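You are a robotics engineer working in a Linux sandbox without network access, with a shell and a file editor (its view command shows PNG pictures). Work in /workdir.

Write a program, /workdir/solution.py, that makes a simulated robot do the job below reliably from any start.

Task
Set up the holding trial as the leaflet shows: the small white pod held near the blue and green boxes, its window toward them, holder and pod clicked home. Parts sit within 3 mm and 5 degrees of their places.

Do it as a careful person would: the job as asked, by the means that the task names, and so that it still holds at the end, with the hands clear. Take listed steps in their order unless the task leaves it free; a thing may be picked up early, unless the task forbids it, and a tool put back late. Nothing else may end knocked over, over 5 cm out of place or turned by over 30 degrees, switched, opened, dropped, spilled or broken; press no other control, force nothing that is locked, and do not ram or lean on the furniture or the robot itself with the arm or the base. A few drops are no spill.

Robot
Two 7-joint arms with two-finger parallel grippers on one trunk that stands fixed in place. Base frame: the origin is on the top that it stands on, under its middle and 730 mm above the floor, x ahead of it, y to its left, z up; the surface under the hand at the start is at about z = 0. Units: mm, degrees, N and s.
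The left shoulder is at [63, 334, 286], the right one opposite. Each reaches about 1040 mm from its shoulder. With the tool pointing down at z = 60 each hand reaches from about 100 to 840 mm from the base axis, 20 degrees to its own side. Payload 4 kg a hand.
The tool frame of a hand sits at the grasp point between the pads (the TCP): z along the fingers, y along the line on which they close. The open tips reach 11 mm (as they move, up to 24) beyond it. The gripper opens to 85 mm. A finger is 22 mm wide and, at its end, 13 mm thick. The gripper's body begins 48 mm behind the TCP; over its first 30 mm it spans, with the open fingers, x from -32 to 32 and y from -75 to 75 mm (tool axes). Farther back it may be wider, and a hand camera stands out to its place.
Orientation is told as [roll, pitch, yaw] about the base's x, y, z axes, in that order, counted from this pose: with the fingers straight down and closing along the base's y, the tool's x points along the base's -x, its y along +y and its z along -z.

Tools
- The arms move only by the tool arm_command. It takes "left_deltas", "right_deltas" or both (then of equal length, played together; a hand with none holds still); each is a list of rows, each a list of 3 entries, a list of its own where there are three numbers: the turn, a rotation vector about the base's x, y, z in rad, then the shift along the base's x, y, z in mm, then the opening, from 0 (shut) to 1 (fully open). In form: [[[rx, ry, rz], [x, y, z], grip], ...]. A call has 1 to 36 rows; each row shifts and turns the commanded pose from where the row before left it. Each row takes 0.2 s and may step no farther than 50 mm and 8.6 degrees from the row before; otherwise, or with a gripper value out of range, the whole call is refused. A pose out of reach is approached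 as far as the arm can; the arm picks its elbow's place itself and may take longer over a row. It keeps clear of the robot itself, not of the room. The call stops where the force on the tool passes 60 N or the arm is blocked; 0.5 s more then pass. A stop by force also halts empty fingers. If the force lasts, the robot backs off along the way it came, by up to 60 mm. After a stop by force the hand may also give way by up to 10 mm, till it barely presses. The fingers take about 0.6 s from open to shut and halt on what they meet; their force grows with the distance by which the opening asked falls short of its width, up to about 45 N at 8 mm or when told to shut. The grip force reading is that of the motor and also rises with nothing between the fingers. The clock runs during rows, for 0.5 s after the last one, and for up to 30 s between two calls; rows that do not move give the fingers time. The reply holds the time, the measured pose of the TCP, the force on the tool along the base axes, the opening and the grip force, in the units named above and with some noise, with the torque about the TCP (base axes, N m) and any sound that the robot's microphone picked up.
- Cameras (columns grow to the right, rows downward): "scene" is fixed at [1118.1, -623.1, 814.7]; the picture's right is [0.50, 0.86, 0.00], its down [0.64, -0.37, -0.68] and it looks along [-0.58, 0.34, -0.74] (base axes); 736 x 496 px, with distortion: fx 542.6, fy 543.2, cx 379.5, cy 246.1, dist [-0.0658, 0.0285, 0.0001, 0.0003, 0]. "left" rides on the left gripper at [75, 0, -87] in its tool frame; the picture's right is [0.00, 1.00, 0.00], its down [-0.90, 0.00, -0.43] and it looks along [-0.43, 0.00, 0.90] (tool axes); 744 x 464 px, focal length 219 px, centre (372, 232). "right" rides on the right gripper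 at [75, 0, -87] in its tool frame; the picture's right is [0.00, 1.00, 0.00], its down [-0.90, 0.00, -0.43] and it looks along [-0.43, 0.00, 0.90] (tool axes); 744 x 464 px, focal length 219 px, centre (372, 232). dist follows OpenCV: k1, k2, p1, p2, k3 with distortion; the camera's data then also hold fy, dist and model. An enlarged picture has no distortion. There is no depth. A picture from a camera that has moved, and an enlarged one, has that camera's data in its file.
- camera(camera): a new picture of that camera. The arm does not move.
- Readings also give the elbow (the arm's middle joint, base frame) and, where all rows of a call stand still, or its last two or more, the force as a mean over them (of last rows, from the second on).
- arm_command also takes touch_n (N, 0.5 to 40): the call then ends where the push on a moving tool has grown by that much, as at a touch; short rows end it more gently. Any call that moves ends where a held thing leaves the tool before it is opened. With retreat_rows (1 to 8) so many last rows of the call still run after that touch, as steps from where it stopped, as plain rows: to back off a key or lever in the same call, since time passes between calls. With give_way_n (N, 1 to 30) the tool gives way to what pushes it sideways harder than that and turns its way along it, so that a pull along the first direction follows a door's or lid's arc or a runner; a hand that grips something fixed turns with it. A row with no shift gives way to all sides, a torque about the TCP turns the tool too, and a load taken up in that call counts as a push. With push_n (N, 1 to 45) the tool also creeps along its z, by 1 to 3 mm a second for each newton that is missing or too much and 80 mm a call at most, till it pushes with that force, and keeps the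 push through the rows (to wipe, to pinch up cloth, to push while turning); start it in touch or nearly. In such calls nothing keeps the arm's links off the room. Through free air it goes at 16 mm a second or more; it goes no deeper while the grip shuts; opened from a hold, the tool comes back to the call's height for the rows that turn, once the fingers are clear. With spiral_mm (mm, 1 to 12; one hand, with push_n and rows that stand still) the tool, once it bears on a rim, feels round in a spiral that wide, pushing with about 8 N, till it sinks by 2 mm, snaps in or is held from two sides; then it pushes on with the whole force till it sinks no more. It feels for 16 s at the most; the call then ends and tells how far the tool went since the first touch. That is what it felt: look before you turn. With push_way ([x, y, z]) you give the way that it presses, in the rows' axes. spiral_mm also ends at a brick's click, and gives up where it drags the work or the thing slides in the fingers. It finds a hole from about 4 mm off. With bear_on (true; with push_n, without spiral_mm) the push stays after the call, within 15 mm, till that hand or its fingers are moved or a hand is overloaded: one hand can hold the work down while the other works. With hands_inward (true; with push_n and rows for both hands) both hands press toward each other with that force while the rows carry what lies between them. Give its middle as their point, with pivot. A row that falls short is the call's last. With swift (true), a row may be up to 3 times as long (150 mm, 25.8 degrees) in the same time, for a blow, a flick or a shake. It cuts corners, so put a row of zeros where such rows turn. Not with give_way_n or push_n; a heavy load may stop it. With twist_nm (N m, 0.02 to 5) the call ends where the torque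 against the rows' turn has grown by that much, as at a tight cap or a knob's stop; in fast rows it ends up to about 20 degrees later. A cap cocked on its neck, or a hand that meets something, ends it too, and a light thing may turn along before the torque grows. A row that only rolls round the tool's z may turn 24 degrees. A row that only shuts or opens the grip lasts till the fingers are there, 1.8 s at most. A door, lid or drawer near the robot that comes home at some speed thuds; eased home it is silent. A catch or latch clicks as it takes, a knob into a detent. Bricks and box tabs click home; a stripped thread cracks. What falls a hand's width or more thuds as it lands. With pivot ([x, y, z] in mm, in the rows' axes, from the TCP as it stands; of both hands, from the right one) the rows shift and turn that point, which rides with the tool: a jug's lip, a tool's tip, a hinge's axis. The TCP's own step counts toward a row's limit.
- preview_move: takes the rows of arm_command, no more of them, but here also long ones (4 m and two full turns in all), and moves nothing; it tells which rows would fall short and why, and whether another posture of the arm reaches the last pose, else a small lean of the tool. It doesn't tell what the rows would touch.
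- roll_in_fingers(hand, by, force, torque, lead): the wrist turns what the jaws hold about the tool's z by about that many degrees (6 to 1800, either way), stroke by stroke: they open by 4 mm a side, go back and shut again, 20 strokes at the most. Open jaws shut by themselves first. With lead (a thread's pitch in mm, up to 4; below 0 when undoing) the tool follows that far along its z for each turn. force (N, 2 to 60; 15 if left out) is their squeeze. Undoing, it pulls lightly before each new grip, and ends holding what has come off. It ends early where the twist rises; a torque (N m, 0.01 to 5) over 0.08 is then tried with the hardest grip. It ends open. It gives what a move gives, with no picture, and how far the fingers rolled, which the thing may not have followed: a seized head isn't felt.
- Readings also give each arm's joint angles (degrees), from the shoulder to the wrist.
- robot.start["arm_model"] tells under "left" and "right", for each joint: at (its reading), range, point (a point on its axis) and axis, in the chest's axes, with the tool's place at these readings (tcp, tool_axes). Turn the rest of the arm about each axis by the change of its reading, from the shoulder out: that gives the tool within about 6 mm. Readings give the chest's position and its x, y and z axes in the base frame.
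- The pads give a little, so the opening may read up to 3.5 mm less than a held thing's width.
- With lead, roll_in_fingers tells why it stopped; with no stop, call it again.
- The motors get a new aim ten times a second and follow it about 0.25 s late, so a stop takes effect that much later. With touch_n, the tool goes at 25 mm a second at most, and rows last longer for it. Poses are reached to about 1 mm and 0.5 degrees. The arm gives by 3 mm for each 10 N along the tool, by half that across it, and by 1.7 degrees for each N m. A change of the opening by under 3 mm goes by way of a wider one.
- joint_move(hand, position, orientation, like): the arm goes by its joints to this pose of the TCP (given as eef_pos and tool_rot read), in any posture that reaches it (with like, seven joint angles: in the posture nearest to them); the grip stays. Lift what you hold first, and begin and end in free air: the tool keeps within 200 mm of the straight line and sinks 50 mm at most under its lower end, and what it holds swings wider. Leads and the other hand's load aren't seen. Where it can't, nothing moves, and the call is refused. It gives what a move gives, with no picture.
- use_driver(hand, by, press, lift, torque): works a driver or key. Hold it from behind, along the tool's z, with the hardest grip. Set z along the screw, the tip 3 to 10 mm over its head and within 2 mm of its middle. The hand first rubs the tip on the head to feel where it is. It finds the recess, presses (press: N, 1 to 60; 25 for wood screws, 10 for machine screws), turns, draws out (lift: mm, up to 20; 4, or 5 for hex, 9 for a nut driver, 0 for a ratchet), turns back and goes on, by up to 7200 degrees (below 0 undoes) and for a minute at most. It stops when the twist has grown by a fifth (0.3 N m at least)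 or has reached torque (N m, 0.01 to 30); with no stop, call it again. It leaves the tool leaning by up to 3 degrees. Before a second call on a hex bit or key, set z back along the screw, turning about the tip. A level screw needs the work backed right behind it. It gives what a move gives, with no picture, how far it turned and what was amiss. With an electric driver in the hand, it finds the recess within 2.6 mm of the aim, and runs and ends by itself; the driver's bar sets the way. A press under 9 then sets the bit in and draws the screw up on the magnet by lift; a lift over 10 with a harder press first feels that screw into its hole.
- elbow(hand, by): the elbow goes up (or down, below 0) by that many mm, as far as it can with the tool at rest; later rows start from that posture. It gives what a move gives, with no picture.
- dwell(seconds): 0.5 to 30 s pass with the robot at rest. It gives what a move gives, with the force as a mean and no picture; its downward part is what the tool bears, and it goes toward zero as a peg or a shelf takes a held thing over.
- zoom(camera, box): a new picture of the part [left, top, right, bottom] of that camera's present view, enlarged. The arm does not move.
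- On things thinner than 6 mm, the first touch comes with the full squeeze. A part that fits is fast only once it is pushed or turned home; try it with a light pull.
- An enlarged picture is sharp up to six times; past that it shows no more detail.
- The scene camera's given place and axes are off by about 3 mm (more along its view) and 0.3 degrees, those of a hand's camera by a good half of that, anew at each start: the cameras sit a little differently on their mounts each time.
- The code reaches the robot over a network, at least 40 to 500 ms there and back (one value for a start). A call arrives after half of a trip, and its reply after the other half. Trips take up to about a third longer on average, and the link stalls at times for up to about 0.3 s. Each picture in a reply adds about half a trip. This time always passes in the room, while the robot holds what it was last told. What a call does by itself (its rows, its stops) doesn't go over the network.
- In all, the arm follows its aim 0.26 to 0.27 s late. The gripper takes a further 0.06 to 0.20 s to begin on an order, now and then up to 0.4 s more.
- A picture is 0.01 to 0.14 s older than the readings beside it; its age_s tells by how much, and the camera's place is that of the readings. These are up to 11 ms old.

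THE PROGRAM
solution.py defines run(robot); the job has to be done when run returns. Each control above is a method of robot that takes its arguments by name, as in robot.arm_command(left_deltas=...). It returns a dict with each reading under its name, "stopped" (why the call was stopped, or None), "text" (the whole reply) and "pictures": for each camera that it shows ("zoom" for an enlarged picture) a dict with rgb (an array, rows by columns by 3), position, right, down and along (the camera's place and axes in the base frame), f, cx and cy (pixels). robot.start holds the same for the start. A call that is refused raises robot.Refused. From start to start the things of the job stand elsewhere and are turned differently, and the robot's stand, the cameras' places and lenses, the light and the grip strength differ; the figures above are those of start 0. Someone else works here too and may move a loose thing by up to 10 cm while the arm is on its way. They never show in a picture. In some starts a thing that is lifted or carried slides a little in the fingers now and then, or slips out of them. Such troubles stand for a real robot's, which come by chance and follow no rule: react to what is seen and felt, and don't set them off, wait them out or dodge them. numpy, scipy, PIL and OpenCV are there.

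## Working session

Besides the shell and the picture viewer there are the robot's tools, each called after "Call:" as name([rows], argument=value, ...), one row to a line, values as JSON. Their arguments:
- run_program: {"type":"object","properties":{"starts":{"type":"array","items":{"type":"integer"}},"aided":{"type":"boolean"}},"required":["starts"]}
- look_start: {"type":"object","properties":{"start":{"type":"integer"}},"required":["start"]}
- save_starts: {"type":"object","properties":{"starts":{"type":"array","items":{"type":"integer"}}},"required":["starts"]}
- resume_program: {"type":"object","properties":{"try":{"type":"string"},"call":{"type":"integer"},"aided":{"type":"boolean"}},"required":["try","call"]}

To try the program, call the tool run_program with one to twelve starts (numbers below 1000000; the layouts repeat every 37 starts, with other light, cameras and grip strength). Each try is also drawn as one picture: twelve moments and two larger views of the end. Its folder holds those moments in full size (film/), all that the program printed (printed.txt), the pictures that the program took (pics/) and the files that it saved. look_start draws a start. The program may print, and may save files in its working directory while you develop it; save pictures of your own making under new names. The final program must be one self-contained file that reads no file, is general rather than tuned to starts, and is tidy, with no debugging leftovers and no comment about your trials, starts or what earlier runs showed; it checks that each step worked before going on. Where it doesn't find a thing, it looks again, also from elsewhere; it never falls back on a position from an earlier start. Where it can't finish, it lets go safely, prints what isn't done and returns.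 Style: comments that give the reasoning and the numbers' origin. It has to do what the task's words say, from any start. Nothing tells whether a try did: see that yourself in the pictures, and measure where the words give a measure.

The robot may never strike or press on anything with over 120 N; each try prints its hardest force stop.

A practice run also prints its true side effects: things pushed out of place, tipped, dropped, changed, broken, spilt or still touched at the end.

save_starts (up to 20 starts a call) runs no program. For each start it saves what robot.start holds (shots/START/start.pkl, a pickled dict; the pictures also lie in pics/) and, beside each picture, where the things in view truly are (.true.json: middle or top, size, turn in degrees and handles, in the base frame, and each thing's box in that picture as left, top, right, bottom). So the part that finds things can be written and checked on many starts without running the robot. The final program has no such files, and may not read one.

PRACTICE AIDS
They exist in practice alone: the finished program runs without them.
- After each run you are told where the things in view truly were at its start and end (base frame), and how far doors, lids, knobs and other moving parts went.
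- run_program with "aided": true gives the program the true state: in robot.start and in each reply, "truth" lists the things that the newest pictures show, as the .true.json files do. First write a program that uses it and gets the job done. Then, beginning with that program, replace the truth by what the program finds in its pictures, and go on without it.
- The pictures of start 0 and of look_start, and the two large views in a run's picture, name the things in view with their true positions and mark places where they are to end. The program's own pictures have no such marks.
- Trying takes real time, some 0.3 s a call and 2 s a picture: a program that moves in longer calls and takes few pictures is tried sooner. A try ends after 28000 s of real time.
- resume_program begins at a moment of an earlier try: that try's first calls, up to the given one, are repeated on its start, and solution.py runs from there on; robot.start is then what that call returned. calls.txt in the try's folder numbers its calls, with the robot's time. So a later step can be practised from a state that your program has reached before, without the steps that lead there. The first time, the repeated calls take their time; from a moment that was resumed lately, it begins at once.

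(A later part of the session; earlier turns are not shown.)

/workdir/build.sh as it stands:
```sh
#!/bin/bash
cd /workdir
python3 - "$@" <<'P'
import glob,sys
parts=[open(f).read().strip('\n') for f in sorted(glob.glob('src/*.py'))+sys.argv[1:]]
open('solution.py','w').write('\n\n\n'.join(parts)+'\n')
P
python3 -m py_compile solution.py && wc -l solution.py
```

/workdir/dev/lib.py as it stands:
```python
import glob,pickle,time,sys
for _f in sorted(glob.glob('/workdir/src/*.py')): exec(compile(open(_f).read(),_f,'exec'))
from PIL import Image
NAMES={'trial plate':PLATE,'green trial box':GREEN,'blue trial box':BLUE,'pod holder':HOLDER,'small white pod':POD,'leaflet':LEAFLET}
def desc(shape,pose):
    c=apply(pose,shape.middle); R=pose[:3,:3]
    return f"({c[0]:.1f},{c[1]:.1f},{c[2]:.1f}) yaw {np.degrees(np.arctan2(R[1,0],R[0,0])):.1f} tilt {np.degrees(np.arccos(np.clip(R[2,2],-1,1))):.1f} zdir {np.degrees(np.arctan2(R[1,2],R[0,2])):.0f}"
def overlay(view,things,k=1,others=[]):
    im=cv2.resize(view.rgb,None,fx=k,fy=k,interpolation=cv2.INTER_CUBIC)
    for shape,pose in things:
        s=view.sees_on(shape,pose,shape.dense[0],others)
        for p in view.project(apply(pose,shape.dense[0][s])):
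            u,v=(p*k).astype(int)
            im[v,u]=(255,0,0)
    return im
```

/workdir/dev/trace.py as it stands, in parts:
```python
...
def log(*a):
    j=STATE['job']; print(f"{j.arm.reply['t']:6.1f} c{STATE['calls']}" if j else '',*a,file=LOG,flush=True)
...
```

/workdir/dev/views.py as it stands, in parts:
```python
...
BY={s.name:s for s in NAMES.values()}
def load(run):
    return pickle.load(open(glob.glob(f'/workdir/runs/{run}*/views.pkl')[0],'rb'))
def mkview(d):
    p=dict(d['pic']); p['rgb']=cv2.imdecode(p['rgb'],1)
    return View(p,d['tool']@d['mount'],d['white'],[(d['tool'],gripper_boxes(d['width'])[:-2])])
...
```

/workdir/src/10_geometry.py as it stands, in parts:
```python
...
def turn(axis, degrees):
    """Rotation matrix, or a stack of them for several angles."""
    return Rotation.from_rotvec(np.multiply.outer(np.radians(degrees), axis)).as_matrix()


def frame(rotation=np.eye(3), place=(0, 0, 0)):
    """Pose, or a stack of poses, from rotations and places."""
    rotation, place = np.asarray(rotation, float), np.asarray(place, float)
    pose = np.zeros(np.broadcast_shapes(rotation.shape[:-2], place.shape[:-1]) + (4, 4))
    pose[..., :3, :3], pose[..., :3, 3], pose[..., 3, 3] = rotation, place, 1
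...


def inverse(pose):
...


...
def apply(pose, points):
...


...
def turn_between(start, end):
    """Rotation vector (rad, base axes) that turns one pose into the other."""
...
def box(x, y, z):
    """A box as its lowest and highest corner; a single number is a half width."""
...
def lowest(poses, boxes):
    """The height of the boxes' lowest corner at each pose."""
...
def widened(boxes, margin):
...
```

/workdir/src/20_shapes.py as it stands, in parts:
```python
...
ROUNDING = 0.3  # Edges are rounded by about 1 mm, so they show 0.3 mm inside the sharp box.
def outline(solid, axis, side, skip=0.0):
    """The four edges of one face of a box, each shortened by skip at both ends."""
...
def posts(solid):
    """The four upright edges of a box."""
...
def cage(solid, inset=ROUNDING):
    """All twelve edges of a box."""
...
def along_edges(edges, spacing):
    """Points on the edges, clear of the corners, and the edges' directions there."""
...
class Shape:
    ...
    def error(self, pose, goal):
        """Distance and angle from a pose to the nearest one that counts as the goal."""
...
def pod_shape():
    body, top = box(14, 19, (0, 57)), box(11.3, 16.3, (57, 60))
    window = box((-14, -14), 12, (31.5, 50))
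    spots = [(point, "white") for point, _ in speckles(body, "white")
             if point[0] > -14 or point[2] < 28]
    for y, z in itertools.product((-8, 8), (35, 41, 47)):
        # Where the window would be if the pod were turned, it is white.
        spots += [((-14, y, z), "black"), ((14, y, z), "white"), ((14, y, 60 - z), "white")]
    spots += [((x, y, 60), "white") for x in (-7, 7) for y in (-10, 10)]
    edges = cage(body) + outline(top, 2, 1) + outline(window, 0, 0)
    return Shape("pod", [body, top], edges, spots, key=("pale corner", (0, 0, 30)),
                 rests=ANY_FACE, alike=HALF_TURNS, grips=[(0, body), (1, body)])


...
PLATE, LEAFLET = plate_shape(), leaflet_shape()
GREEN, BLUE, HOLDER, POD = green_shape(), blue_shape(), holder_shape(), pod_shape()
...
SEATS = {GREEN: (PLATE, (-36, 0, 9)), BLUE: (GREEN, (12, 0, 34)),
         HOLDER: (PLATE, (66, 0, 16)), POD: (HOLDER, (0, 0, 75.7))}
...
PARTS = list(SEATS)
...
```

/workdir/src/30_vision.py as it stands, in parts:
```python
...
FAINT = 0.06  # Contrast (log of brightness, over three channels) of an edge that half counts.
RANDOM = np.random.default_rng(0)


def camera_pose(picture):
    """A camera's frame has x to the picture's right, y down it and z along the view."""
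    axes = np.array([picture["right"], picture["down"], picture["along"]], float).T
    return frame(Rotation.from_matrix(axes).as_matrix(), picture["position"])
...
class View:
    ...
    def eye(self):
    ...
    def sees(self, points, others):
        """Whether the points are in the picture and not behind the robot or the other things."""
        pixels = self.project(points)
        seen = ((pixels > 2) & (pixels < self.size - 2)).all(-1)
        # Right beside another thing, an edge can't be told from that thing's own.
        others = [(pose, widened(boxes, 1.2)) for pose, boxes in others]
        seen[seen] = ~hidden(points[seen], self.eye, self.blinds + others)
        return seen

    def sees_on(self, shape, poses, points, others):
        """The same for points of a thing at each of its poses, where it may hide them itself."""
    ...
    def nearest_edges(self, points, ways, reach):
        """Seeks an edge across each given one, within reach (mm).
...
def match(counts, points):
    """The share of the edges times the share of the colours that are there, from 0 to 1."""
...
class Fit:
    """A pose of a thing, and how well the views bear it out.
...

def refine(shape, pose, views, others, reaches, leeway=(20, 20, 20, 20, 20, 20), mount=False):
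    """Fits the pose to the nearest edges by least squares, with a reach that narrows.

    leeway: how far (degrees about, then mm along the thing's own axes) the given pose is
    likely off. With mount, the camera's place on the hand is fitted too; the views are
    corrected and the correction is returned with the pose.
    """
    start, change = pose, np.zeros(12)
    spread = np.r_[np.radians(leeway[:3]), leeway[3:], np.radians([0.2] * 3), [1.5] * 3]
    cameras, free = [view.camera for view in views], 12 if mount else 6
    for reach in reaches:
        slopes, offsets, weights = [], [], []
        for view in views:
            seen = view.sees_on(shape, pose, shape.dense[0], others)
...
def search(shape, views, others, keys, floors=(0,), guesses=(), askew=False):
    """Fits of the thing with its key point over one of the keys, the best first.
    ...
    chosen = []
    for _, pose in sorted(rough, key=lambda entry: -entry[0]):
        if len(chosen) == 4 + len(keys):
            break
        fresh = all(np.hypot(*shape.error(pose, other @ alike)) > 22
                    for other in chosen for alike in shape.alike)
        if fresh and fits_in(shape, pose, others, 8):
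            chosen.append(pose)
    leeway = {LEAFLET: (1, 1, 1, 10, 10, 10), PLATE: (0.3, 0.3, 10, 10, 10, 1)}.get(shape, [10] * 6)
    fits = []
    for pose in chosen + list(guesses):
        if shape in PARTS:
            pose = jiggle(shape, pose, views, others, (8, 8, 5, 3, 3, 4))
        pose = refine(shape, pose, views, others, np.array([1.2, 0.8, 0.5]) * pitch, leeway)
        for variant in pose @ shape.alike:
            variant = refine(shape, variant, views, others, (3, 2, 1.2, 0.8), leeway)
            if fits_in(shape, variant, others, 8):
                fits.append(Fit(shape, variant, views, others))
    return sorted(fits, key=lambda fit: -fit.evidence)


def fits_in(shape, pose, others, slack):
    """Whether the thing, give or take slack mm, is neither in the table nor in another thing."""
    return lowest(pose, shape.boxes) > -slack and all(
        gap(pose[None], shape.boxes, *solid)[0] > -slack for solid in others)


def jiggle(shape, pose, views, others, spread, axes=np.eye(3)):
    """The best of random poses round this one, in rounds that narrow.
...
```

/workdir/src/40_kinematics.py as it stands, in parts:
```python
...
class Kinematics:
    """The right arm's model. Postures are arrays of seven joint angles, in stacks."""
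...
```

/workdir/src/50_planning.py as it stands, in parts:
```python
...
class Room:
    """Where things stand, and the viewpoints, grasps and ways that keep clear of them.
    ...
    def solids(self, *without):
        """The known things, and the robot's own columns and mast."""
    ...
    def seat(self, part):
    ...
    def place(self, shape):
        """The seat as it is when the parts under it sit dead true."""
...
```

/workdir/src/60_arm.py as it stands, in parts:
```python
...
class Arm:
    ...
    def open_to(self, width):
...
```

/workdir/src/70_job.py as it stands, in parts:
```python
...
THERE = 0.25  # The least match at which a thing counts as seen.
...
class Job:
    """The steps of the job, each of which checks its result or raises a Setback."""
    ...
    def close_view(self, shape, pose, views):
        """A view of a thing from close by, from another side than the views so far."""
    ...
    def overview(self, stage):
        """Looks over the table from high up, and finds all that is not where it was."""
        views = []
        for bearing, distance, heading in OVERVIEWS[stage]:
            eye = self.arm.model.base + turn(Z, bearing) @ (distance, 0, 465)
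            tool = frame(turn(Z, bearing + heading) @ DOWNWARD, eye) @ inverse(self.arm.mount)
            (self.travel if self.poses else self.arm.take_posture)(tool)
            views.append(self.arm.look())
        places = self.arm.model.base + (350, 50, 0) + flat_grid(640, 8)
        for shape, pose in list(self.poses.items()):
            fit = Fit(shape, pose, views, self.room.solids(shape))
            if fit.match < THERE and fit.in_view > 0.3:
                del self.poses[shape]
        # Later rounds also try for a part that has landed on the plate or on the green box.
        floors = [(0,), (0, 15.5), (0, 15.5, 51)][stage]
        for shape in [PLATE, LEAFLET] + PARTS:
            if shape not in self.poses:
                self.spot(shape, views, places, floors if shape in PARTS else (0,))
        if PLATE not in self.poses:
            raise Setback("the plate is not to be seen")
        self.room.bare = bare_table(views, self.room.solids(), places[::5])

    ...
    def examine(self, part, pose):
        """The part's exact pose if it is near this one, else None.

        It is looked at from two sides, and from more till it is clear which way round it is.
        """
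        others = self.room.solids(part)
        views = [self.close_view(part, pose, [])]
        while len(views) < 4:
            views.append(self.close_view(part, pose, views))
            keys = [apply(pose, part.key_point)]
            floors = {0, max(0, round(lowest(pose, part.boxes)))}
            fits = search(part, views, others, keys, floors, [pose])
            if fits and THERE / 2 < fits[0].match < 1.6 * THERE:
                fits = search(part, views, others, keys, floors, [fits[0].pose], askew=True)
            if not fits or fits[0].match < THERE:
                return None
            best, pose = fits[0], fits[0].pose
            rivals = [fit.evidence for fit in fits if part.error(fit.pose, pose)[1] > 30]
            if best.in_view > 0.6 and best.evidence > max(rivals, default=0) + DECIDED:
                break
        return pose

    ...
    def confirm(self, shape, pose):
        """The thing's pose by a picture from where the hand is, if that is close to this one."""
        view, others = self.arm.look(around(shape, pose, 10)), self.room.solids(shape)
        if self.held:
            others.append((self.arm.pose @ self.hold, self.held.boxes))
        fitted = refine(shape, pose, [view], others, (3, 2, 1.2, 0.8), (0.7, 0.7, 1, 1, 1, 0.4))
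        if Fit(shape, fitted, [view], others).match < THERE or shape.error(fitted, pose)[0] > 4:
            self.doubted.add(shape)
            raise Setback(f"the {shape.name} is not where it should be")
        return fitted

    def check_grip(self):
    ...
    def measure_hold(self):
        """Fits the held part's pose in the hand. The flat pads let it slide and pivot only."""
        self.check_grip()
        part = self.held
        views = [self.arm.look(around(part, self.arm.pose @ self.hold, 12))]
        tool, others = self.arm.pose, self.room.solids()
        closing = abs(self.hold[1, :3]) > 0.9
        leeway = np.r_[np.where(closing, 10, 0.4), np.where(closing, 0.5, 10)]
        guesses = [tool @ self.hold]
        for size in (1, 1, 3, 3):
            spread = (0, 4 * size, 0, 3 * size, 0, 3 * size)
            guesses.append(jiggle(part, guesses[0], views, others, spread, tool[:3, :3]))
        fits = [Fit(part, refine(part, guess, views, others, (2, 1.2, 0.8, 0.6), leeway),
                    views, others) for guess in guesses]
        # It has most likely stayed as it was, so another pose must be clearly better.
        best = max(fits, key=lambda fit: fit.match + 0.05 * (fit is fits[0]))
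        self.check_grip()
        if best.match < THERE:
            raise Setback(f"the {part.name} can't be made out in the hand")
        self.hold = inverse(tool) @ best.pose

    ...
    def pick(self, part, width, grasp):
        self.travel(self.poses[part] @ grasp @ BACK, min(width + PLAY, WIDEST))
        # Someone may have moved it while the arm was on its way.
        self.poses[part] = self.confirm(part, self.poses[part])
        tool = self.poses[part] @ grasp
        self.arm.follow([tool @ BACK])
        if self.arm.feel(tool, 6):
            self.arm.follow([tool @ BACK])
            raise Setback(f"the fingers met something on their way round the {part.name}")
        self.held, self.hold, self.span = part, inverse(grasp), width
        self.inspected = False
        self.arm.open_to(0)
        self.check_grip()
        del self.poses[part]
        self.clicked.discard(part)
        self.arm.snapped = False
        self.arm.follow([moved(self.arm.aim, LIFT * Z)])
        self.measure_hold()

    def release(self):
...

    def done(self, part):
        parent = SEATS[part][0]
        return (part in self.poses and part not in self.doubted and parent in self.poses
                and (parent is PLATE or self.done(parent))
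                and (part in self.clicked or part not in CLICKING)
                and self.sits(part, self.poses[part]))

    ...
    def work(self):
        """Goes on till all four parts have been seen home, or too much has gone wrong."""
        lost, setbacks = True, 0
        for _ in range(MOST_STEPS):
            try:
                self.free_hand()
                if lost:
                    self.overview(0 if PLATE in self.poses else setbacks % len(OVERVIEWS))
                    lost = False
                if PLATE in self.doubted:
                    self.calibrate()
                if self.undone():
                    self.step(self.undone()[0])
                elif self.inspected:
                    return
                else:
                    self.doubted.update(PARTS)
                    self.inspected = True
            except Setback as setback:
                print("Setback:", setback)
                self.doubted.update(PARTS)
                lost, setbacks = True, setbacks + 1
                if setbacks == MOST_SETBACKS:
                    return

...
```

View /workdir/v.png

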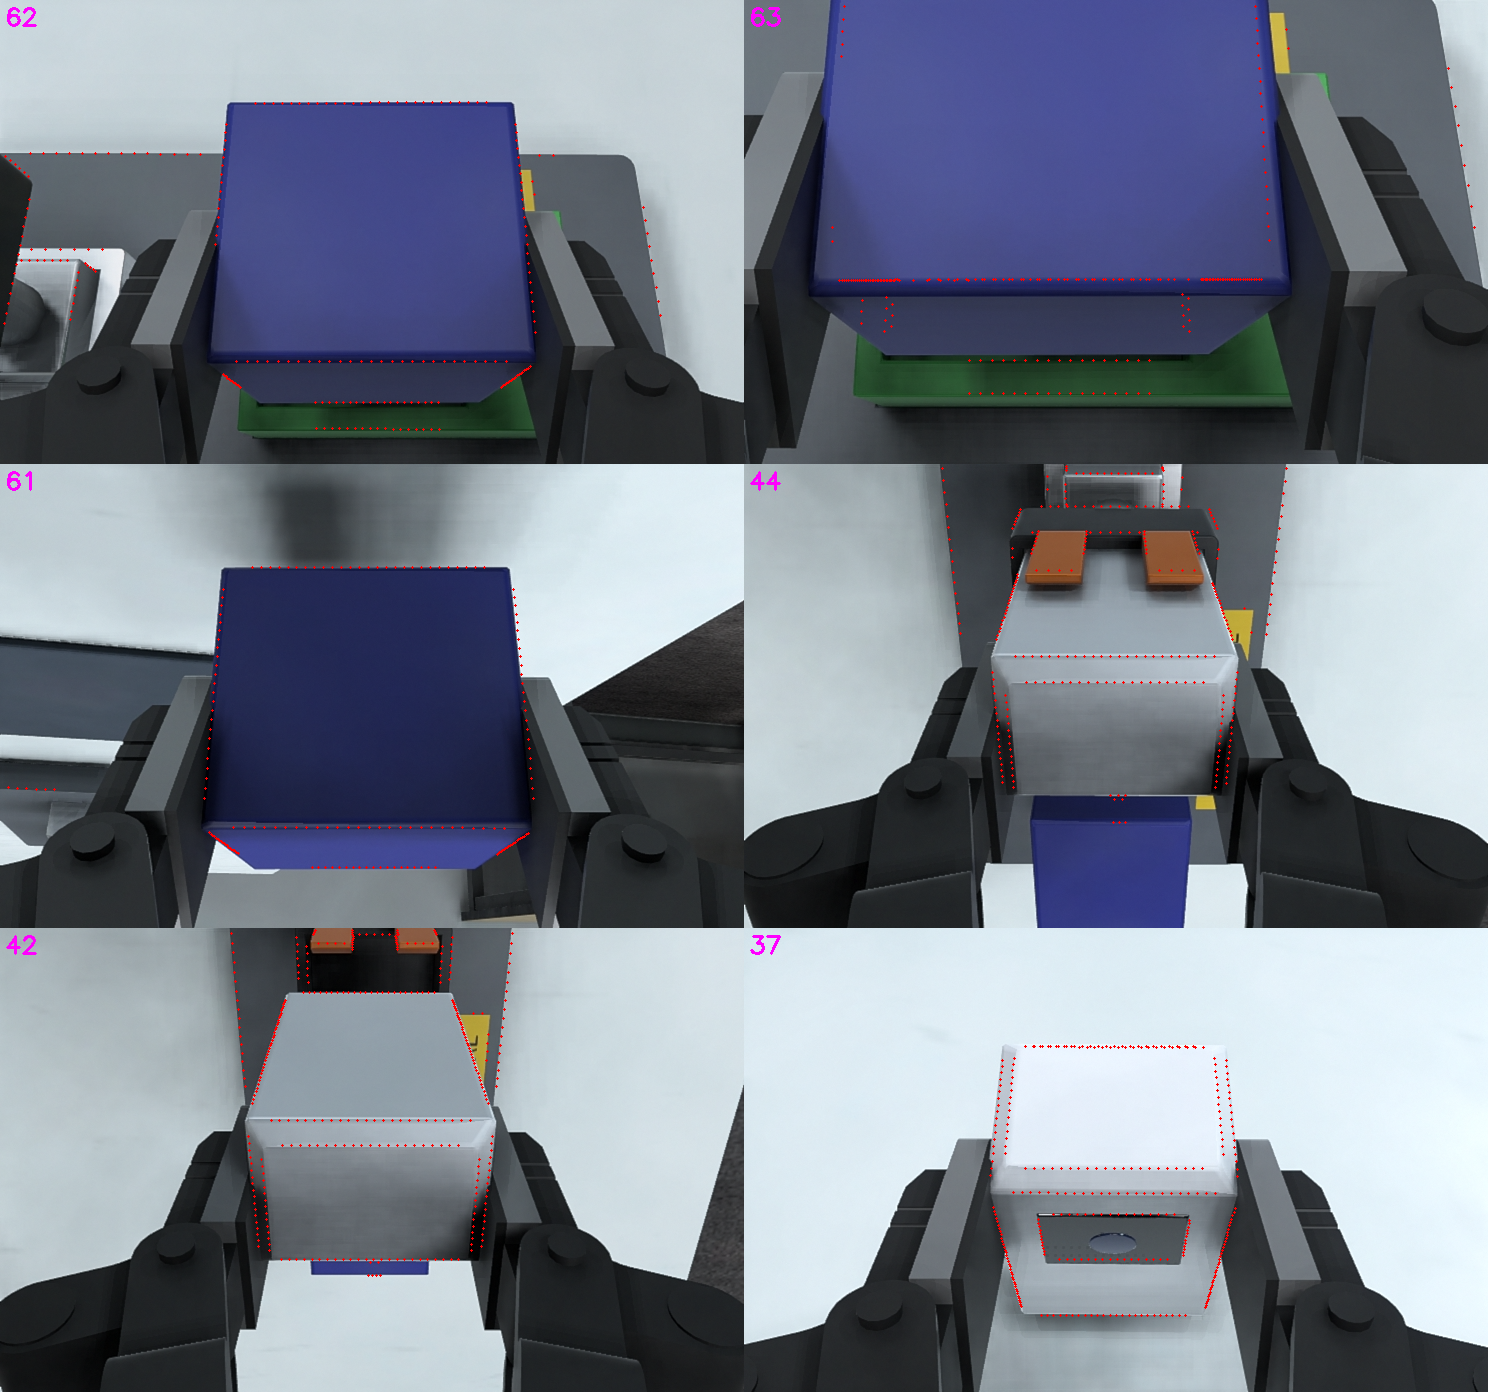

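```bash
cd /workdir && cat > dev/h3.py <<'E'
exec(open('/workdir/dev/views.py').read().split("if __name__")[0])
# per-edge residuals of the pod model in close views (pod upright on table, pose fitted with z and tilt fixed)
sets=[('014',(53,54)),('018_start29',(40,41)),('018_start0',(38,39))]
def mk(hx,hy,zc,zt,tx,ty,wy,w0,w1,z0):
    body=box(hx,hy,(z0,zc)); top=box(tx,ty,(zc,zt)); window=box((-14,-14),wy,(w0,w1))
    groups=dict(bottom=outline(body,2,0),posts=posts(body),shoulder=outline(body,2,1),top=outline(top,2,1),win=outline(window,0,0))
    return groups
G=mk(13.7,18.7,56.7,60,11.3,16.3,12,31.5,50,0.3)
res={}
for run,ids in sets:
    D=load(run); V=D['views']; views=[mkview(V[i]) for i in ids]
    d=V[ids[-1]+1]; pose=d['poses']['pod']
    yaw=np.degrees(np.arctan2(pose[1,0],pose[0,0])); pose=frame(turn(Z,yaw),pose[:3,3]*(1,1,0))
    views.append(mkview(d))
    pose=refine(POD,pose,views,[],(2,1.2,.8,.8),(0.01,0.01,3,3,3,0.01))
    for name,edges in G.items():
        for k,e in enumerate(edges):
            pts,ways=along_edges([e],1.0)
            for v in views:
                s=v.sees_on(POD,pose,pts,[])
                if s.sum()<8: continue
                off,way,w=v.nearest_edges(apply(pose,pts[s]),ways[s]@pose[:3,:3].T,1.5)
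                way=way@pose[:3,:3]; o=np.median(off); wv=way.mean(0); mid=np.mean(e,0)
                if w.mean()>0.4: print(run,name,np.round(mid,1),'shift',np.round(o*wv,2),'w%.2f'%w.mean())
E
OMP_NUM_THREADS=1 python3 dev/h3.py | sort -k2,2 -s | head -90
```

```text
014 bottom [  0.  -18.7   0.3] shift [-0.    0.03  0.01] w0.91
014 bottom [ 0.  18.7  0.3] shift [-0.    0.06 -0.  ] w0.95
014 bottom [-13.7   0.    0.3] shift [0.25 0.   0.08] w0.86
014 bottom [13.7  0.   0.3] shift [-0.3  -0.    0.13] w0.89
014 bottom [13.7  0.   0.3] shift [-0.3  -0.    0.08] w0.80
018_start29 bottom [  0.  -18.7   0.3] shift [-0.    0.32  0.08] w0.97
018_start29 bottom [ 0.  18.7  0.3] shift [-0.    0.05 -0.  ] w0.95
018_start29 bottom [-13.7   0.    0.3] shift [ 0.36 -0.    0.11] w0.82
018_start29 bottom [13.7  0.   0.3] shift [-0.19  0.    0.08] w0.90
018_start29 bottom [13.7  0.   0.3] shift [ 0.04 -0.   -0.01] w0.81
018_start0 bottom [  0.  -18.7   0.3] shift [ 0.   -0.22 -0.07] w0.82
018_start0 bottom [ 0.  18.7  0.3] shift [-0.   -0.81  0.13] w0.91
018_start0 bottom [-13.7   0.    0.3] shift [ 0.7  -0.    0.14] w0.88
018_start0 bottom [13.7  0.   0.3] shift [-0.89  0.    0.32] w0.76
018_start0 bottom [13.7  0.   0.3] shift [-0.33  0.    0.08] w0.85
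014 posts [-13.7 -18.7  28.5] shift [ 0.03 -0.04 -0.  ] w0.83
014 posts [-13.7  18.7  28.5] shift [ 0.03 -0.52 -0.  ] w0.74
014 posts [-13.7  18.7  28.5] shift [-0.01  0.01 -0.  ] w0.97
014 posts [ 13.7 -18.7  28.5] shift [ 0.05 -0.11 -0.  ] w0.81
014 posts [ 13.7 -18.7  28.5] shift [-0.02  0.04  0.  ] w0.97
014 posts [ 13.7 -18.7  28.5] shift [ 0.16 -0.42 -0.  ] w0.96
014 posts [13.7 18.7 28.5] shift [-0.01  0.12  0.  ] w0.87
014 posts [13.7 18.7 28.5] shift [-0.01 -0.03 -0.  ] w0.88
018_start29 posts [-13.7 -18.7  28.5] shift [ 0.07 -0.09 -0.  ] w0.78
018_start29 posts [-13.7  18.7  28.5] shift [ 0.02 -0.34  0.  ] w0.71
018_start29 posts [-13.7  18.7  28.5] shift [-0.08  0.06  0.  ] w0.97
018_start29 posts [ 13.7 -18.7  28.5] shift [ 0.12 -0.24 -0.  ] w0.79
018_start29 posts [ 13.7 -18.7  28.5] shift [-0.12  0.21  0.  ] w0.97
018_start29 posts [ 13.7 -18.7  28.5] shift [ 0.22 -0.63  0.  ] w0.97
018_start29 posts [13.7 18.7 28.5] shift [-0.    0.04 -0.  ] w0.90
018_start29 posts [13.7 18.7 28.5] shift [-0.01 -0.02  0.  ] w0.90
018_start0 posts [-13.7 -18.7  28.5] shift [ 0.23 -0.13  0.  ] w0.87
018_start0 posts [-13.7  18.7  28.5] shift [-0.11  0.32  0.  ] w0.93
018_start0 posts [-13.7  18.7  28.5] shift [ 0.08 -0.03  0.  ] w0.71
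018_start0 posts [ 13.7 -18.7  28.5] shift [-0.34  0.37 -0.  ] w0.90
018_start0 posts [ 13.7 -18.7  28.5] shift [ 0.44 -0.41  0.  ] w0.82
018_start0 posts [ 13.7 -18.7  28.5] shift [ 0.19 -0.45 -0.  ] w0.87
018_start0 posts [13.7 18.7 28.5] shift [-0.02  0.04 -0.  ] w0.79
018_start0 posts [13.7 18.7 28.5] shift [0.1  0.29 0.  ] w0.99
014 shoulder [  0.  -18.7  56.7] shift [ 0.   -0.47  0.13] w0.95
014 shoulder [  0.  -18.7  56.7] shift [-0.    0.34  0.12] w0.90
014 shoulder [  0.  -18.7  56.7] shift [ 0.   -0.51  0.07] w0.99
014 shoulder [ 0.  18.7 56.7] shift [ 0.   -0.04  0.  ] w0.89
014 shoulder [ 0.  18.7 56.7] shift [-0.    0.5   0.29] w1.00
014 shoulder [ 0.  18.7 56.7] shift [-0.    0.21  0.03] w0.90
014 shoulder [-13.7   0.   56.7] shift [ 0.13  0.   -0.1 ] w0.76
014 shoulder [-13.7   0.   56.7] shift [0.27 0.   0.11] w0.87
014 shoulder [-13.7   0.   56.7] shift [-0.34 -0.    0.19] w0.96
014 shoulder [13.7  0.  56.7] shift [ 0.39  0.   -0.22] w0.92
014 shoulder [13.7  0.  56.7] shift [0.41 0.   0.24] w1.00
014 shoulder [13.7  0.  56.7] shift [ 0.04  0.   -0.01] w0.94
018_start29 shoulder [  0.  -18.7  56.7] shift [ 0.   -0.56  0.16] w0.95
018_start29 shoulder [  0.  -18.7  56.7] shift [-0.    0.51  0.18] w0.89
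018_start29 shoulder [  0.  -18.7  56.7] shift [ 0.   -0.59  0.08] w0.99
018_start29 shoulder [ 0.  18.7 56.7] shift [ 0.   -0.06  0.  ] w0.89
018_start29 shoulder [ 0.  18.7 56.7] shift [-0.    0.71  0.41] w1.00
018_start29 shoulder [ 0.  18.7 56.7] shift [-0.    0.19  0.03] w0.89
018_start29 shoulder [-13.7   0.   56.7] shift [ 0.19 -0.   -0.14] w0.76
018_start29 shoulder [-13.7   0.   56.7] shift [ 0.31 -0.    0.13] w0.86
018_start29 shoulder [-13.7   0.   56.7] shift [-0.25  0.    0.14] w0.97
018_start29 shoulder [13.7  0.  56.7] shift [ 0.36 -0.   -0.2 ] w0.89
018_start29 shoulder [13.7  0.  56.7] shift [ 0.46 -0.    0.27] w1.00
018_start29 shoulder [13.7  0.  56.7] shift [ 0.25 -0.   -0.09] w0.93
018_start0 shoulder [  0.  -18.7  56.7] shift [ 0.   -0.17 -0.08] w0.83
018_start0 shoulder [  0.  -18.7  56.7] shift [ 0.   -0.42  0.06] w0.97
018_start0 shoulder [ 0.  18.7 56.7] shift [ 0.   -0.3   0.07] w0.91
018_start0 shoulder [ 0.  18.7 56.7] shift [ 0.   -0.05 -0.03] w0.89
018_start0 shoulder [ 0.  18.7 56.7] shift [-0.    0.39  0.05] w0.99
018_start0 shoulder [-13.7   0.   56.7] shift [-0.17  0.   -0.05] w0.89
018_start0 shoulder [-13.7   0.   56.7] shift [-0.17  0.    0.09] w0.93
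018_start0 shoulder [13.7  0.  56.7] shift [-0.18  0.    0.09] w0.75
018_start0 shoulder [13.7  0.  56.7] shift [ 0.36 -0.   -0.12] w0.98
014 top [  0.  -16.3  60. ] shift [-0.    0.01 -0.  ] w0.85
014 top [  0.  -16.3  60. ] shift [-0.    0.18  0.07] w0.86
014 top [  0.  -16.3  60. ] shift [-0.    0.02 -0.  ] w0.87
014 top [ 0.  16.3 60. ] shift [-0.    0.09 -0.01] w0.71
014 top [ 0.  16.3 60. ] shift [-0.    0.85  0.49] w1.00
014 top [ 0.  16.3 60. ] shift [ 0.   -0.46 -0.05] w0.84
014 top [-11.3   0.   60. ] shift [ 0.16  0.   -0.12] w0.77
014 top [-11.3   0.   60. ] shift [0.03 0.   0.02] w0.91
014 top [-11.3   0.   60. ] shift [-0.63 -0.    0.35] w0.93
014 top [11.3  0.  60. ] shift [ 0.28  0.   -0.17] w0.50
014 top [11.3  0.  60. ] shift [0.8  0.   0.46] w1.00
014 top [11.3  0.  60. ] shift [-0.32 -0.    0.13] w0.96
018_start29 top [  0.  -16.3  60. ] shift [ 0.   -0.07  0.02] w0.86
018_start29 top [  0.  -16.3  60. ] shift [-0.    0.34  0.13] w0.84
018_start29 top [  0.  -16.3  60. ] shift [ 0.   -0.04  0.  ] w0.85
018_start29 top [ 0.  16.3 60. ] shift [-0.    0.06 -0.  ] w0.72
018_start29 top [ 0.  16.3 60. ] shift [-0.    1.05  0.6 ] w1.00
018_start29 top [ 0.  16.3 60. ] shift [ 0.   -0.46 -0.06] w0.85
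```

```bash
cd /workdir && python3 - <<'E'
p='src/20_shapes.py'; s=open(p).read()
s=s.replace('''    edges = cage(body) + outline(top, 2, 1) + outline(window, 0, 0)
''','''    # Only its lower edges are rounded.
    edges = (outline(widened(body, -ROUNDING), 2, 0) + posts(body) + outline(body, 2, 1)
             + outline(top, 2, 1) + outline(window, 0, 0))
''')
open(p,'w').write(s)

p='src/30_vision.py'; s=open(p).read()
s=s.replace("widened(boxes, 1.2)","widened(boxes, 2.5)")
old=s[s.index("    leeway = {LEAFLET:"):s.index("def fits_in(")]
new='''    fits = []
    for pose in chosen + list(guesses):
        if shape in PARTS:
            pose = jiggle(shape, pose, views, others, (8, 8, 5, 3, 3, 4))
        pose = refine(shape, pose, views, others, np.array([1.2, 0.8, 0.5]) * pitch, leeway)
        fits += variants(shape, pose, views, others, leeway)
    return sorted(fits, key=lambda fit: -fit.evidence)


def variants(shape, pose, views, others, leeway):
    """Fits close to the pose and to those that look like it, the best first."""
    poses = [refine(shape, variant, views, others, (3, 2, 1.2, 0.8), leeway)
             for variant in pose @ shape.alike]
    fits = [Fit(shape, pose, views, others) for pose in poses if fits_in(shape, pose, others, 6)]
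    return sorted(fits, key=lambda fit: -fit.evidence)


'''
s=s.replace(old,"    leeway = {LEAFLET: (1, 1, 1, 10, 10, 10), PLATE: (0.3, 0.3, 10, 10, 10, 1)}.get(shape, LOOSE)\n"+new)
s=s.replace("RANDOM = np.random.default_rng(0)\n",'''RANDOM = np.random.default_rng(0)

# Leeways: how far a pose is likely off, in degrees about and then mm along the thing's axes.
LOOSE = (10, 10, 10, 10, 10, 10)
SNUG = (0.6, 0.6, 1, 1, 1, 0.4)
''')
s=s.replace("reaches, leeway=(20, 20, 20, 20, 20, 20), mount=False","reaches, leeway, mount=False")
s=s.replace('''    leeway: how far (degrees about, then mm along the thing's own axes) the given pose is
    likely off. With mount, the camera's place on the hand is fitted too; the views are
    corrected and the correction is returned with the pose.''','''    With mount, the camera's place on the hand is fitted too; the views are corrected and
    the correction is returned with the pose.''')
open(p,'w').write(s)

p='src/70_job.py'; s=open(p).read()
old=s[s.index("        others = self.room.solids(part)\n        views = [self.close_view"):s.index("            if fits and THERE / 2")]
new='''        others, seated = self.room.solids(part), self.near_seat(part)
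        views = [self.close_view(part, pose, [])]
        while len(views) < 4:
            views.append(self.close_view(part, pose, views))
            keys = [apply(pose, part.key_point)]
            floors = {0, max(0, round(lowest(pose, part.boxes)))}
            # A seat hides much of a part but leaves it little play, so that is tried first.
            fits = variants(part, pose, views, others, SNUG) if seated else []
            if not fits or fits[0].match < 1.6 * THERE:
                fits = search(part, views, others, keys, floors, [pose])
'''
s=s.replace(old,new)
s=s.replace('''        fitted = refine(shape, pose, [view], others, (3, 2, 1.2, 0.8), (0.7, 0.7, 1, 1, 1, 0.4))
''','''            if Fit(shape, pose, [view], others).in_view < 0.15:
                return pose  # The held part hides it; then the touch will tell.
        fitted = refine(shape, pose, [view], others, (3, 2, 1.2, 0.8), SNUG)
''')
old=s[s.index("        closing = abs(self.hold[1, :3]) > 0.9"):s.index("        self.check_grip()\n        if best.match < THERE:")]
new='''        before, closing = tool @ self.hold, abs(self.hold[1, :3]) > 0.9
        loose = np.r_[np.where(closing, 10, 0.4), np.where(closing, 0.5, 10)]
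        tries = [(before, [0.4] * 6), (before, loose)]
        for size in (1, 1, 3, 3):
            spread = (0, 4 * size, 0, 3 * size, 0, 3 * size)
            tries.append((jiggle(part, before, views, others, spread, tool[:3, :3]), loose))
        fits = [Fit(part, refine(part, guess, views, others, (2, 1.2, 0.8, 0.6), leeway),
                    views, others) for guess, leeway in tries]
        # One view can fit poses far apart, so the farther it has slid, the better it must match.
        best = max(fits, key=lambda fit: fit.match - min(sum(part.error(fit.pose, before)) / 60, 0.2))
'''
s=s.replace(old,new)
s=s.replace('''        self.arm.open_to(0)
        self.check_grip()
        del self.poses[part]
''','''        self.arm.open_to(0)
        self.check_grip()
        # The fingers centre the part and square it; the rest is as the hand came to stand.
        off = inverse(tool) @ self.arm.pose
        pivot = turn(Y, np.degrees(turn_between(np.eye(4), off)[1]))
        self.hold = inverse(grasp @ frame(pivot, off[:3, 3] * (1, 0, 1)))
        del self.poses[part]
''')
s=s.replace('''    def done(self, part):''','''    def near_seat(self, part):
        return (part in self.poses and SEATS[part][0] in self.poses
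                and np.less(part.error(self.poses[part], self.room.seat(part)), 5).all())

    def exposed(self):
        """The parts with no other in them. One that sits right vouches for the one it hides."""
        return set(PARTS) - {SEATS[part][0] for part in PARTS if self.near_seat(part)}

    def done(self, part):''')
s=s.replace("self.doubted.update(PARTS)","self.doubted |= self.exposed()")
s=s.replace('''        for shape, pose in list(self.poses.items()):
            fit = Fit(shape, pose, views, self.room.solids(shape))
''','''        for shape in ({PLATE, LEAFLET} | self.exposed()) & set(self.poses):
            fit = Fit(shape, self.poses[shape], views, self.room.solids(shape))
''')
open(p,'w').write(s)
E
cat > dev/h1.py <<'E'
exec(open('/workdir/dev/views.py').read().split("if __name__")[0])
D=load(sys.argv[1]); V=D['views']
class A: pass
last=None
for i,d in enumerate(V):
    if not d['held'] or d['held'] in d['poses']: 
        if not d['held']: last=None
        continue
    if len(sys.argv)>2 and sys.argv[2] not in d['held']: continue
    if V[i-1]['held'] and abs(V[i-1]['tool']-d['tool']).max()<1.5 and V[i-1]['call']==d['call']-2: continue
    j=Job.__new__(Job); j.arm=A(); j.arm.pose=d['tool']; j.arm.width=d['width']; v=mkview(d); j.arm.look=lambda p=None: v
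    j.room=Room(Kinematics(D['start'])); j.room.poses.update({BY[k]:p for k,p in d['poses'].items()}); j.poses=j.room.poses
    j.held=BY[d['held']]; j.hold=d['hold'] if last is None else last; j.span=d['width']
    try: j.measure_hold()
    except Setback as e: print(i,e); continue
    t=d['truth'][d['held']]; last=j.hold
    f=Fit(j.held,d['tool']@j.hold,[v],j.room.solids()); P=d['tool']@j.hold
    print(i,d['held'][:5],f'm{f.match:.2f} iv{f.in_view:.2f}','err',np.round(apply(P,j.held.middle)-t['centre'],1),'tilt %.1f'%np.degrees(np.arccos(P[2,2])),t['tilt'])
E
(OMP_NUM_THREADS=1 python3 dev/h1.py 018_start0 > /tmp/a) & OMP_NUM_THREADS=1 python3 dev/h1.py 018_start29 > /tmp/b; wait; paste /tmp/a /tmp/b | column -t -s$'\t'
```

```text
bash: column: command not found
```

```bash
cd /workdir && cat /tmp/a; echo; cat /tmp/b
```

```text
11 green m0.78 iv0.56 err [ 0.6 -0.5  0.6] tilt 0.3 0
12 green m0.73 iv0.56 err [-0.8  0.1 -0.2] tilt 0.1 0
14 green m0.71 iv0.50 err [-0.6  0.6  0.6] tilt 0.3 0
19 blue  m0.83 iv0.48 err [-0.6 -0.   0.3] tilt 0.3 0
20 blue  m0.82 iv0.48 err [-0.   0.3 -0.3] tilt 0.4 0
22 blue  m0.76 iv0.38 err [0.3 1.  0.4] tilt 0.2 0
27 holde m0.77 iv0.43 err [0.1 0.9 0.3] tilt 87.9 88
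28 holde m0.80 iv0.43 err [-0.2  0.3  0.3] tilt 0.2 1
30 holde m0.79 iv0.43 err [-0.7 -0.1  0.8] tilt 0.5 1
31 holde m0.80 iv0.43 err [-0.2 -0.   0.5] tilt 0.6 0
36 pod m0.69 iv0.66 err [-1.4 -0.3 -0.9] tilt 90.4 90
37 pod m0.63 iv0.66 err [ 0.2 -0.5  0.5] tilt 0.3 0
41 pod m0.67 iv0.51 err [-0.3 -0.  -1. ] tilt 0.2 0
42 pod m0.70 iv0.48 err [-0.5 -0.7 -0.3] tilt 0.5 0
44 pod m0.58 iv0.29 err [-0.3 -0.6 -0.2] tilt 0.8 0
45 pod m0.56 iv0.29 err [ 0.3 -1.1 -0.1] tilt 0.6 1
54 blue  m0.71 iv0.35 err [-5.8 -6.2  8. ] tilt 79.7 0
55 blue  m0.59 iv0.35 err [-6.1  2.6  9.4] tilt 0.7 79
61 blue  m0.79 iv0.42 err [-0.8 -0.1  0.8] tilt 90.0 90
62 blue  m0.66 iv0.42 err [-0.3 -0.1  0.1] tilt 179.4 1
64 blue  m0.85 iv0.54 err [ 5.5 -2.3 -7.8] tilt 179.7 9
74 blue  m0.82 iv0.43 err [0.2 0.8 1.5] tilt 0.6 0
75 blue  m0.79 iv0.43 err [ 0.4 -0.1  0.6] tilt 0.2 1
77 blue  m0.64 iv0.34 err [ 1.4 -0.9 -0. ] tilt 0.6 1
90 blue  m0.80 iv0.43 err [ 0.7  0.2 -0.1] tilt 0.4 0
91 blue  m0.83 iv0.43 err [ 0.4 -0.7  0.5] tilt 0.6 0
97 blue  m0.81 iv0.42 err [ 0.2  0.4 -0. ] tilt 0.7 0
98 blue  m0.79 iv0.42 err [ 1.  -0.6  0.6] tilt 0.9 2
100 blue  m0.69 iv0.33 err [0.6 0.1 0. ] tilt 0.6 1

18 green m0.83 iv0.54 err [-0.7  0.4 -0.1] tilt 0.3 0
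19 green m0.79 iv0.51 err [-0.1  0.1  0.7] tilt 0.1 0
21 green m0.78 iv0.47 err [ 0.1 -0.4  0.4] tilt 0.5 0
26 blue  m0.81 iv0.48 err [ 0.3 -0.7 -0.1] tilt 0.9 0
27 blue  m0.75 iv0.48 err [0.7 0.5 0. ] tilt 0.1 1
29 blue  m0.72 iv0.38 err [-0.   0.4  0.4] tilt 0.2 1
34 holde m0.76 iv0.53 err [ 0.1 -0.5  0.6] tilt 0.2 0
35 holde m0.77 iv0.54 err [0.1 0.3 1. ] tilt 0.3 0
37 holde m0.75 iv0.48 err [-0.6  0.4  0.3] tilt 1.3 1
38 holde m0.73 iv0.47 err [-0.4  0.   0. ] tilt 0.5 0
43 pod m0.73 iv0.55 err [ 0.3 -0.2 -0.1] tilt 0.2 0
44 pod m0.74 iv0.55 err [ 0.1  0.3 -0.3] tilt 0.7 0
46 pod m0.62 iv0.39 err [0.6 0.5 0.2] tilt 0.6 0
47 pod m0.63 iv0.39 err [0.6 0.2 0.5] tilt 0.1 0
54 blue  m0.81 iv0.46 err [-0.7  0.7  0.8] tilt 0.2 0
55 blue  m0.82 iv0.46 err [0.5 0.3 0.3] tilt 0.3 0
61 blue  m0.82 iv0.46 err [-0.1  0.4  0.6] tilt 0.5 0
62 blue  m0.81 iv0.46 err [-0.7  0.5  0.8] tilt 0.3 0
64 blue  m0.76 iv0.37 err [0.4 0.2 0.7] tilt 0.2 0
76 blue  m0.81 iv0.46 err [-0.1  0.7 -0.1] tilt 0.2 0
77 blue  m0.83 iv0.46 err [-0.5  0.6  0.4] tilt 0.2 0
83 blue  m0.81 iv0.45 err [ 1.1  0.1 -0.1] tilt 0.6 0
84 blue  m0.76 iv0.45 err [ 0.6 -0.2  0.4] tilt 0.8 1
86 blue  m0.71 iv0.36 err [ 0.1 -1.  -0.2] tilt 0.5 1
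```

```bash
cd /workdir && python3 - <<'E'
p='src/70_job.py'; s=open(p).read()
s=s.replace('''        best = max(fits, key=lambda fit: fit.match - min(sum(part.error(fit.pose, before)) / 60, 0.2))
''','''        slides = np.array([sum(part.error(fit.pose, before)) for fit in fits])
        best = fits[np.argmax([fit.match for fit in fits] / (1 + np.minimum(slides / 45, 0.4)))]
''')
open(p,'w').write(s)
E
cat > dev/h2.py <<'E'
exec(open('/workdir/dev/views.py').read().split("if __name__")[0])
import re
for run in sys.argv[1:]:
  D=load(run); V=D['views']
  for l in open(glob.glob(f'/workdir/runs/{run}*/log.txt')[0]):
    m=re.search(r'search (\w+) +v(\[.*?\])',l)
    if not m or len(eval(m[2]))>3: continue
    part=[p for p in PARTS if p.name.startswith(m[1])][0]; ids=eval(m[2]); d=V[ids[0]]
    j=Job.__new__(Job); j.room=room=Room(Kinematics(D['start'])); j.poses=room.poses; room.poses.update({BY[k]:p for k,p in d['poses'].items()})
    if not j.near_seat(part): continue
    views=[mkview(V[i]) for i in ids]; others=room.solids(part); t=d['truth'][part.name]
    fits=variants(part,room.poses[part],views,others,SNUG); f=fits[0]
    g=search(part,views,others,[apply(room.poses[part],part.key_point)],{0,round(lowest(room.poses[part],part.boxes))},[room.poses[part]])[0]
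    print(ids,part.name[:5],f'm{f.match:.2f} e{f.evidence:.0f} iv{f.in_view:.2f}',[round(x.evidence) for x in fits[1:]],'err',np.round(apply(f.pose,part.middle)-t['centre'],1),'place',np.round(part.error(f.pose,room.place(part)),1),'| full',np.round(part.error(g.pose,room.place(part)),1))
E
(OMP_NUM_THREADS=1 python3 dev/h2.py 018_start0 > /tmp/a; OMP_NUM_THREADS=1 python3 dev/h1.py 018_start0 blue | grep "^6[0-9]" >> /tmp/a) & OMP_NUM_THREADS=1 python3 dev/h2.py 018_start29 > /tmp/b; wait; cat /tmp/a /tmp/b
```

```text
[47, 48] green m0.59 e251 iv0.43 [] err [-0.4  0.3 -0.2] place [0.2 0.7] | full [4.2 3.4]
[47, 48, 49] green m0.62 e397 iv0.69 [] err [ 0.2 -0.1 -0.3] place [0.8 0.7] | full [4.6 2.6]
[69, 70] green m0.70 e890 iv1.30 [455, 455, 445] err [-0.4 -0.2 -0.1] place [0.5 0.5] | full [0.5 0.5]
[79, 80] holde m0.47 e321 iv0.57 [313] err [ 0.8 -0.8 -0.3] place [  0.9 179.6] | full [  1.  179.5]
[79, 80, 81] holde m0.45 e477 iv0.93 [374] err [ 0.2 -0.4 -0.7] place [0.4 0.8] | full [0.7 0.4]
[82, 83] pod m0.62 e413 iv1.13 [347, 297, 263] err [ 0.8 -0.3  0.1] place [1. 1.] | full [1.1 0.8]
61 blue  m0.79 iv0.42 err [-0.8 -0.1  0.8] tilt 90.0 90
62 blue  m0.66 iv0.42 err [-0.3 -0.1  0.1] tilt 179.4 1
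64 blue  m0.65 iv0.42 err [0.2 0.9 0.5] tilt 171.3 9
[49, 50] green m0.59 e284 iv0.45 [] err [-0.1  0.1  0. ] place [0.3 0.2] | full [3.8 3.7]
[51, 52] blue  m0.68 e433 iv1.09 [] err [-0.2  0.5 -0.1] place [0.6 0.2] | full [0.6 0.2]
[56, 57] green m0.55 e696 iv1.32 [388, 388, 337] err [-0.4  0.9  3.2] place [3.3 4.6] | full [0.4 0.3]
[66, 67] holde m0.39 e316 iv0.73 [302] err [-0.1  0.1 -0.3] place [0.7 0.2] | full [0.7 0.2]
[66, 67, 68] holde m0.45 e513 iv1.05 [399] err [-0.6 -0.3 -0.7] place [0.3 0.3] | full [0.3 0.4]
[69, 70] pod m0.74 e450 iv1.17 [279, 226, 202] err [-0.3  0.3  0.3] place [0.7 1.1] | full [0.6 1.7]
[71, 72] green m0.55 e278 iv0.45 [] err [ 0.1  0.  -0.1] place [0.5 0.4] | full [4. 4.]Traceback (most recent call last):
  File "/workdir/dev/h2.py", line 12, in <module>
    fits=variants(part,room.poses[part],views,others,SNUG); f=fits[0]
                                                              ~~~~^^^
IndexError: list index out of range
Traceback (most recent call last):
  File "/workdir/dev/h2.py", line 13, in <module>
    g=search(part,views,others,[apply(room.poses[part],part.key_point)],{0,round(lowest(room.poses[part],part.boxes))},[room.poses[part]])[0]
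      ~~~~~~~~~~~~~~~~~~~~~~~~~~~~~~~~~~~~~~~~~~~~~~~~~~~~~~~~~~~~~~~~~~~~~~~~~~~~~~~~~~~~~~~~~~~~~~~~~~~~~~~~~~~~~~~~~~~~~~~~~~~~~~~~~~~~^^^
IndexError: list index out of range
```

```bash
cd /workdir && ./build.sh dev/trace.py; cat > dev/sum.sh <<'E'
#!/bin/bash
# short summary of traced runs: dev/sum.sh 019
for d in /workdir/runs/$1*; do echo "== $(basename $d)"; grep -E "SETBACK|END|push_home False|transfer|Traceback|Error|askew|nothing|leaves|left the" $d/log.txt | sed -E 's/ q \[\[.*//; s/, .leafl.: .*\} undone/ undone/' | cut -c1-${2:-210}; done
E
chmod +x dev/sum.sh
```

```text
1678 solution.py
```

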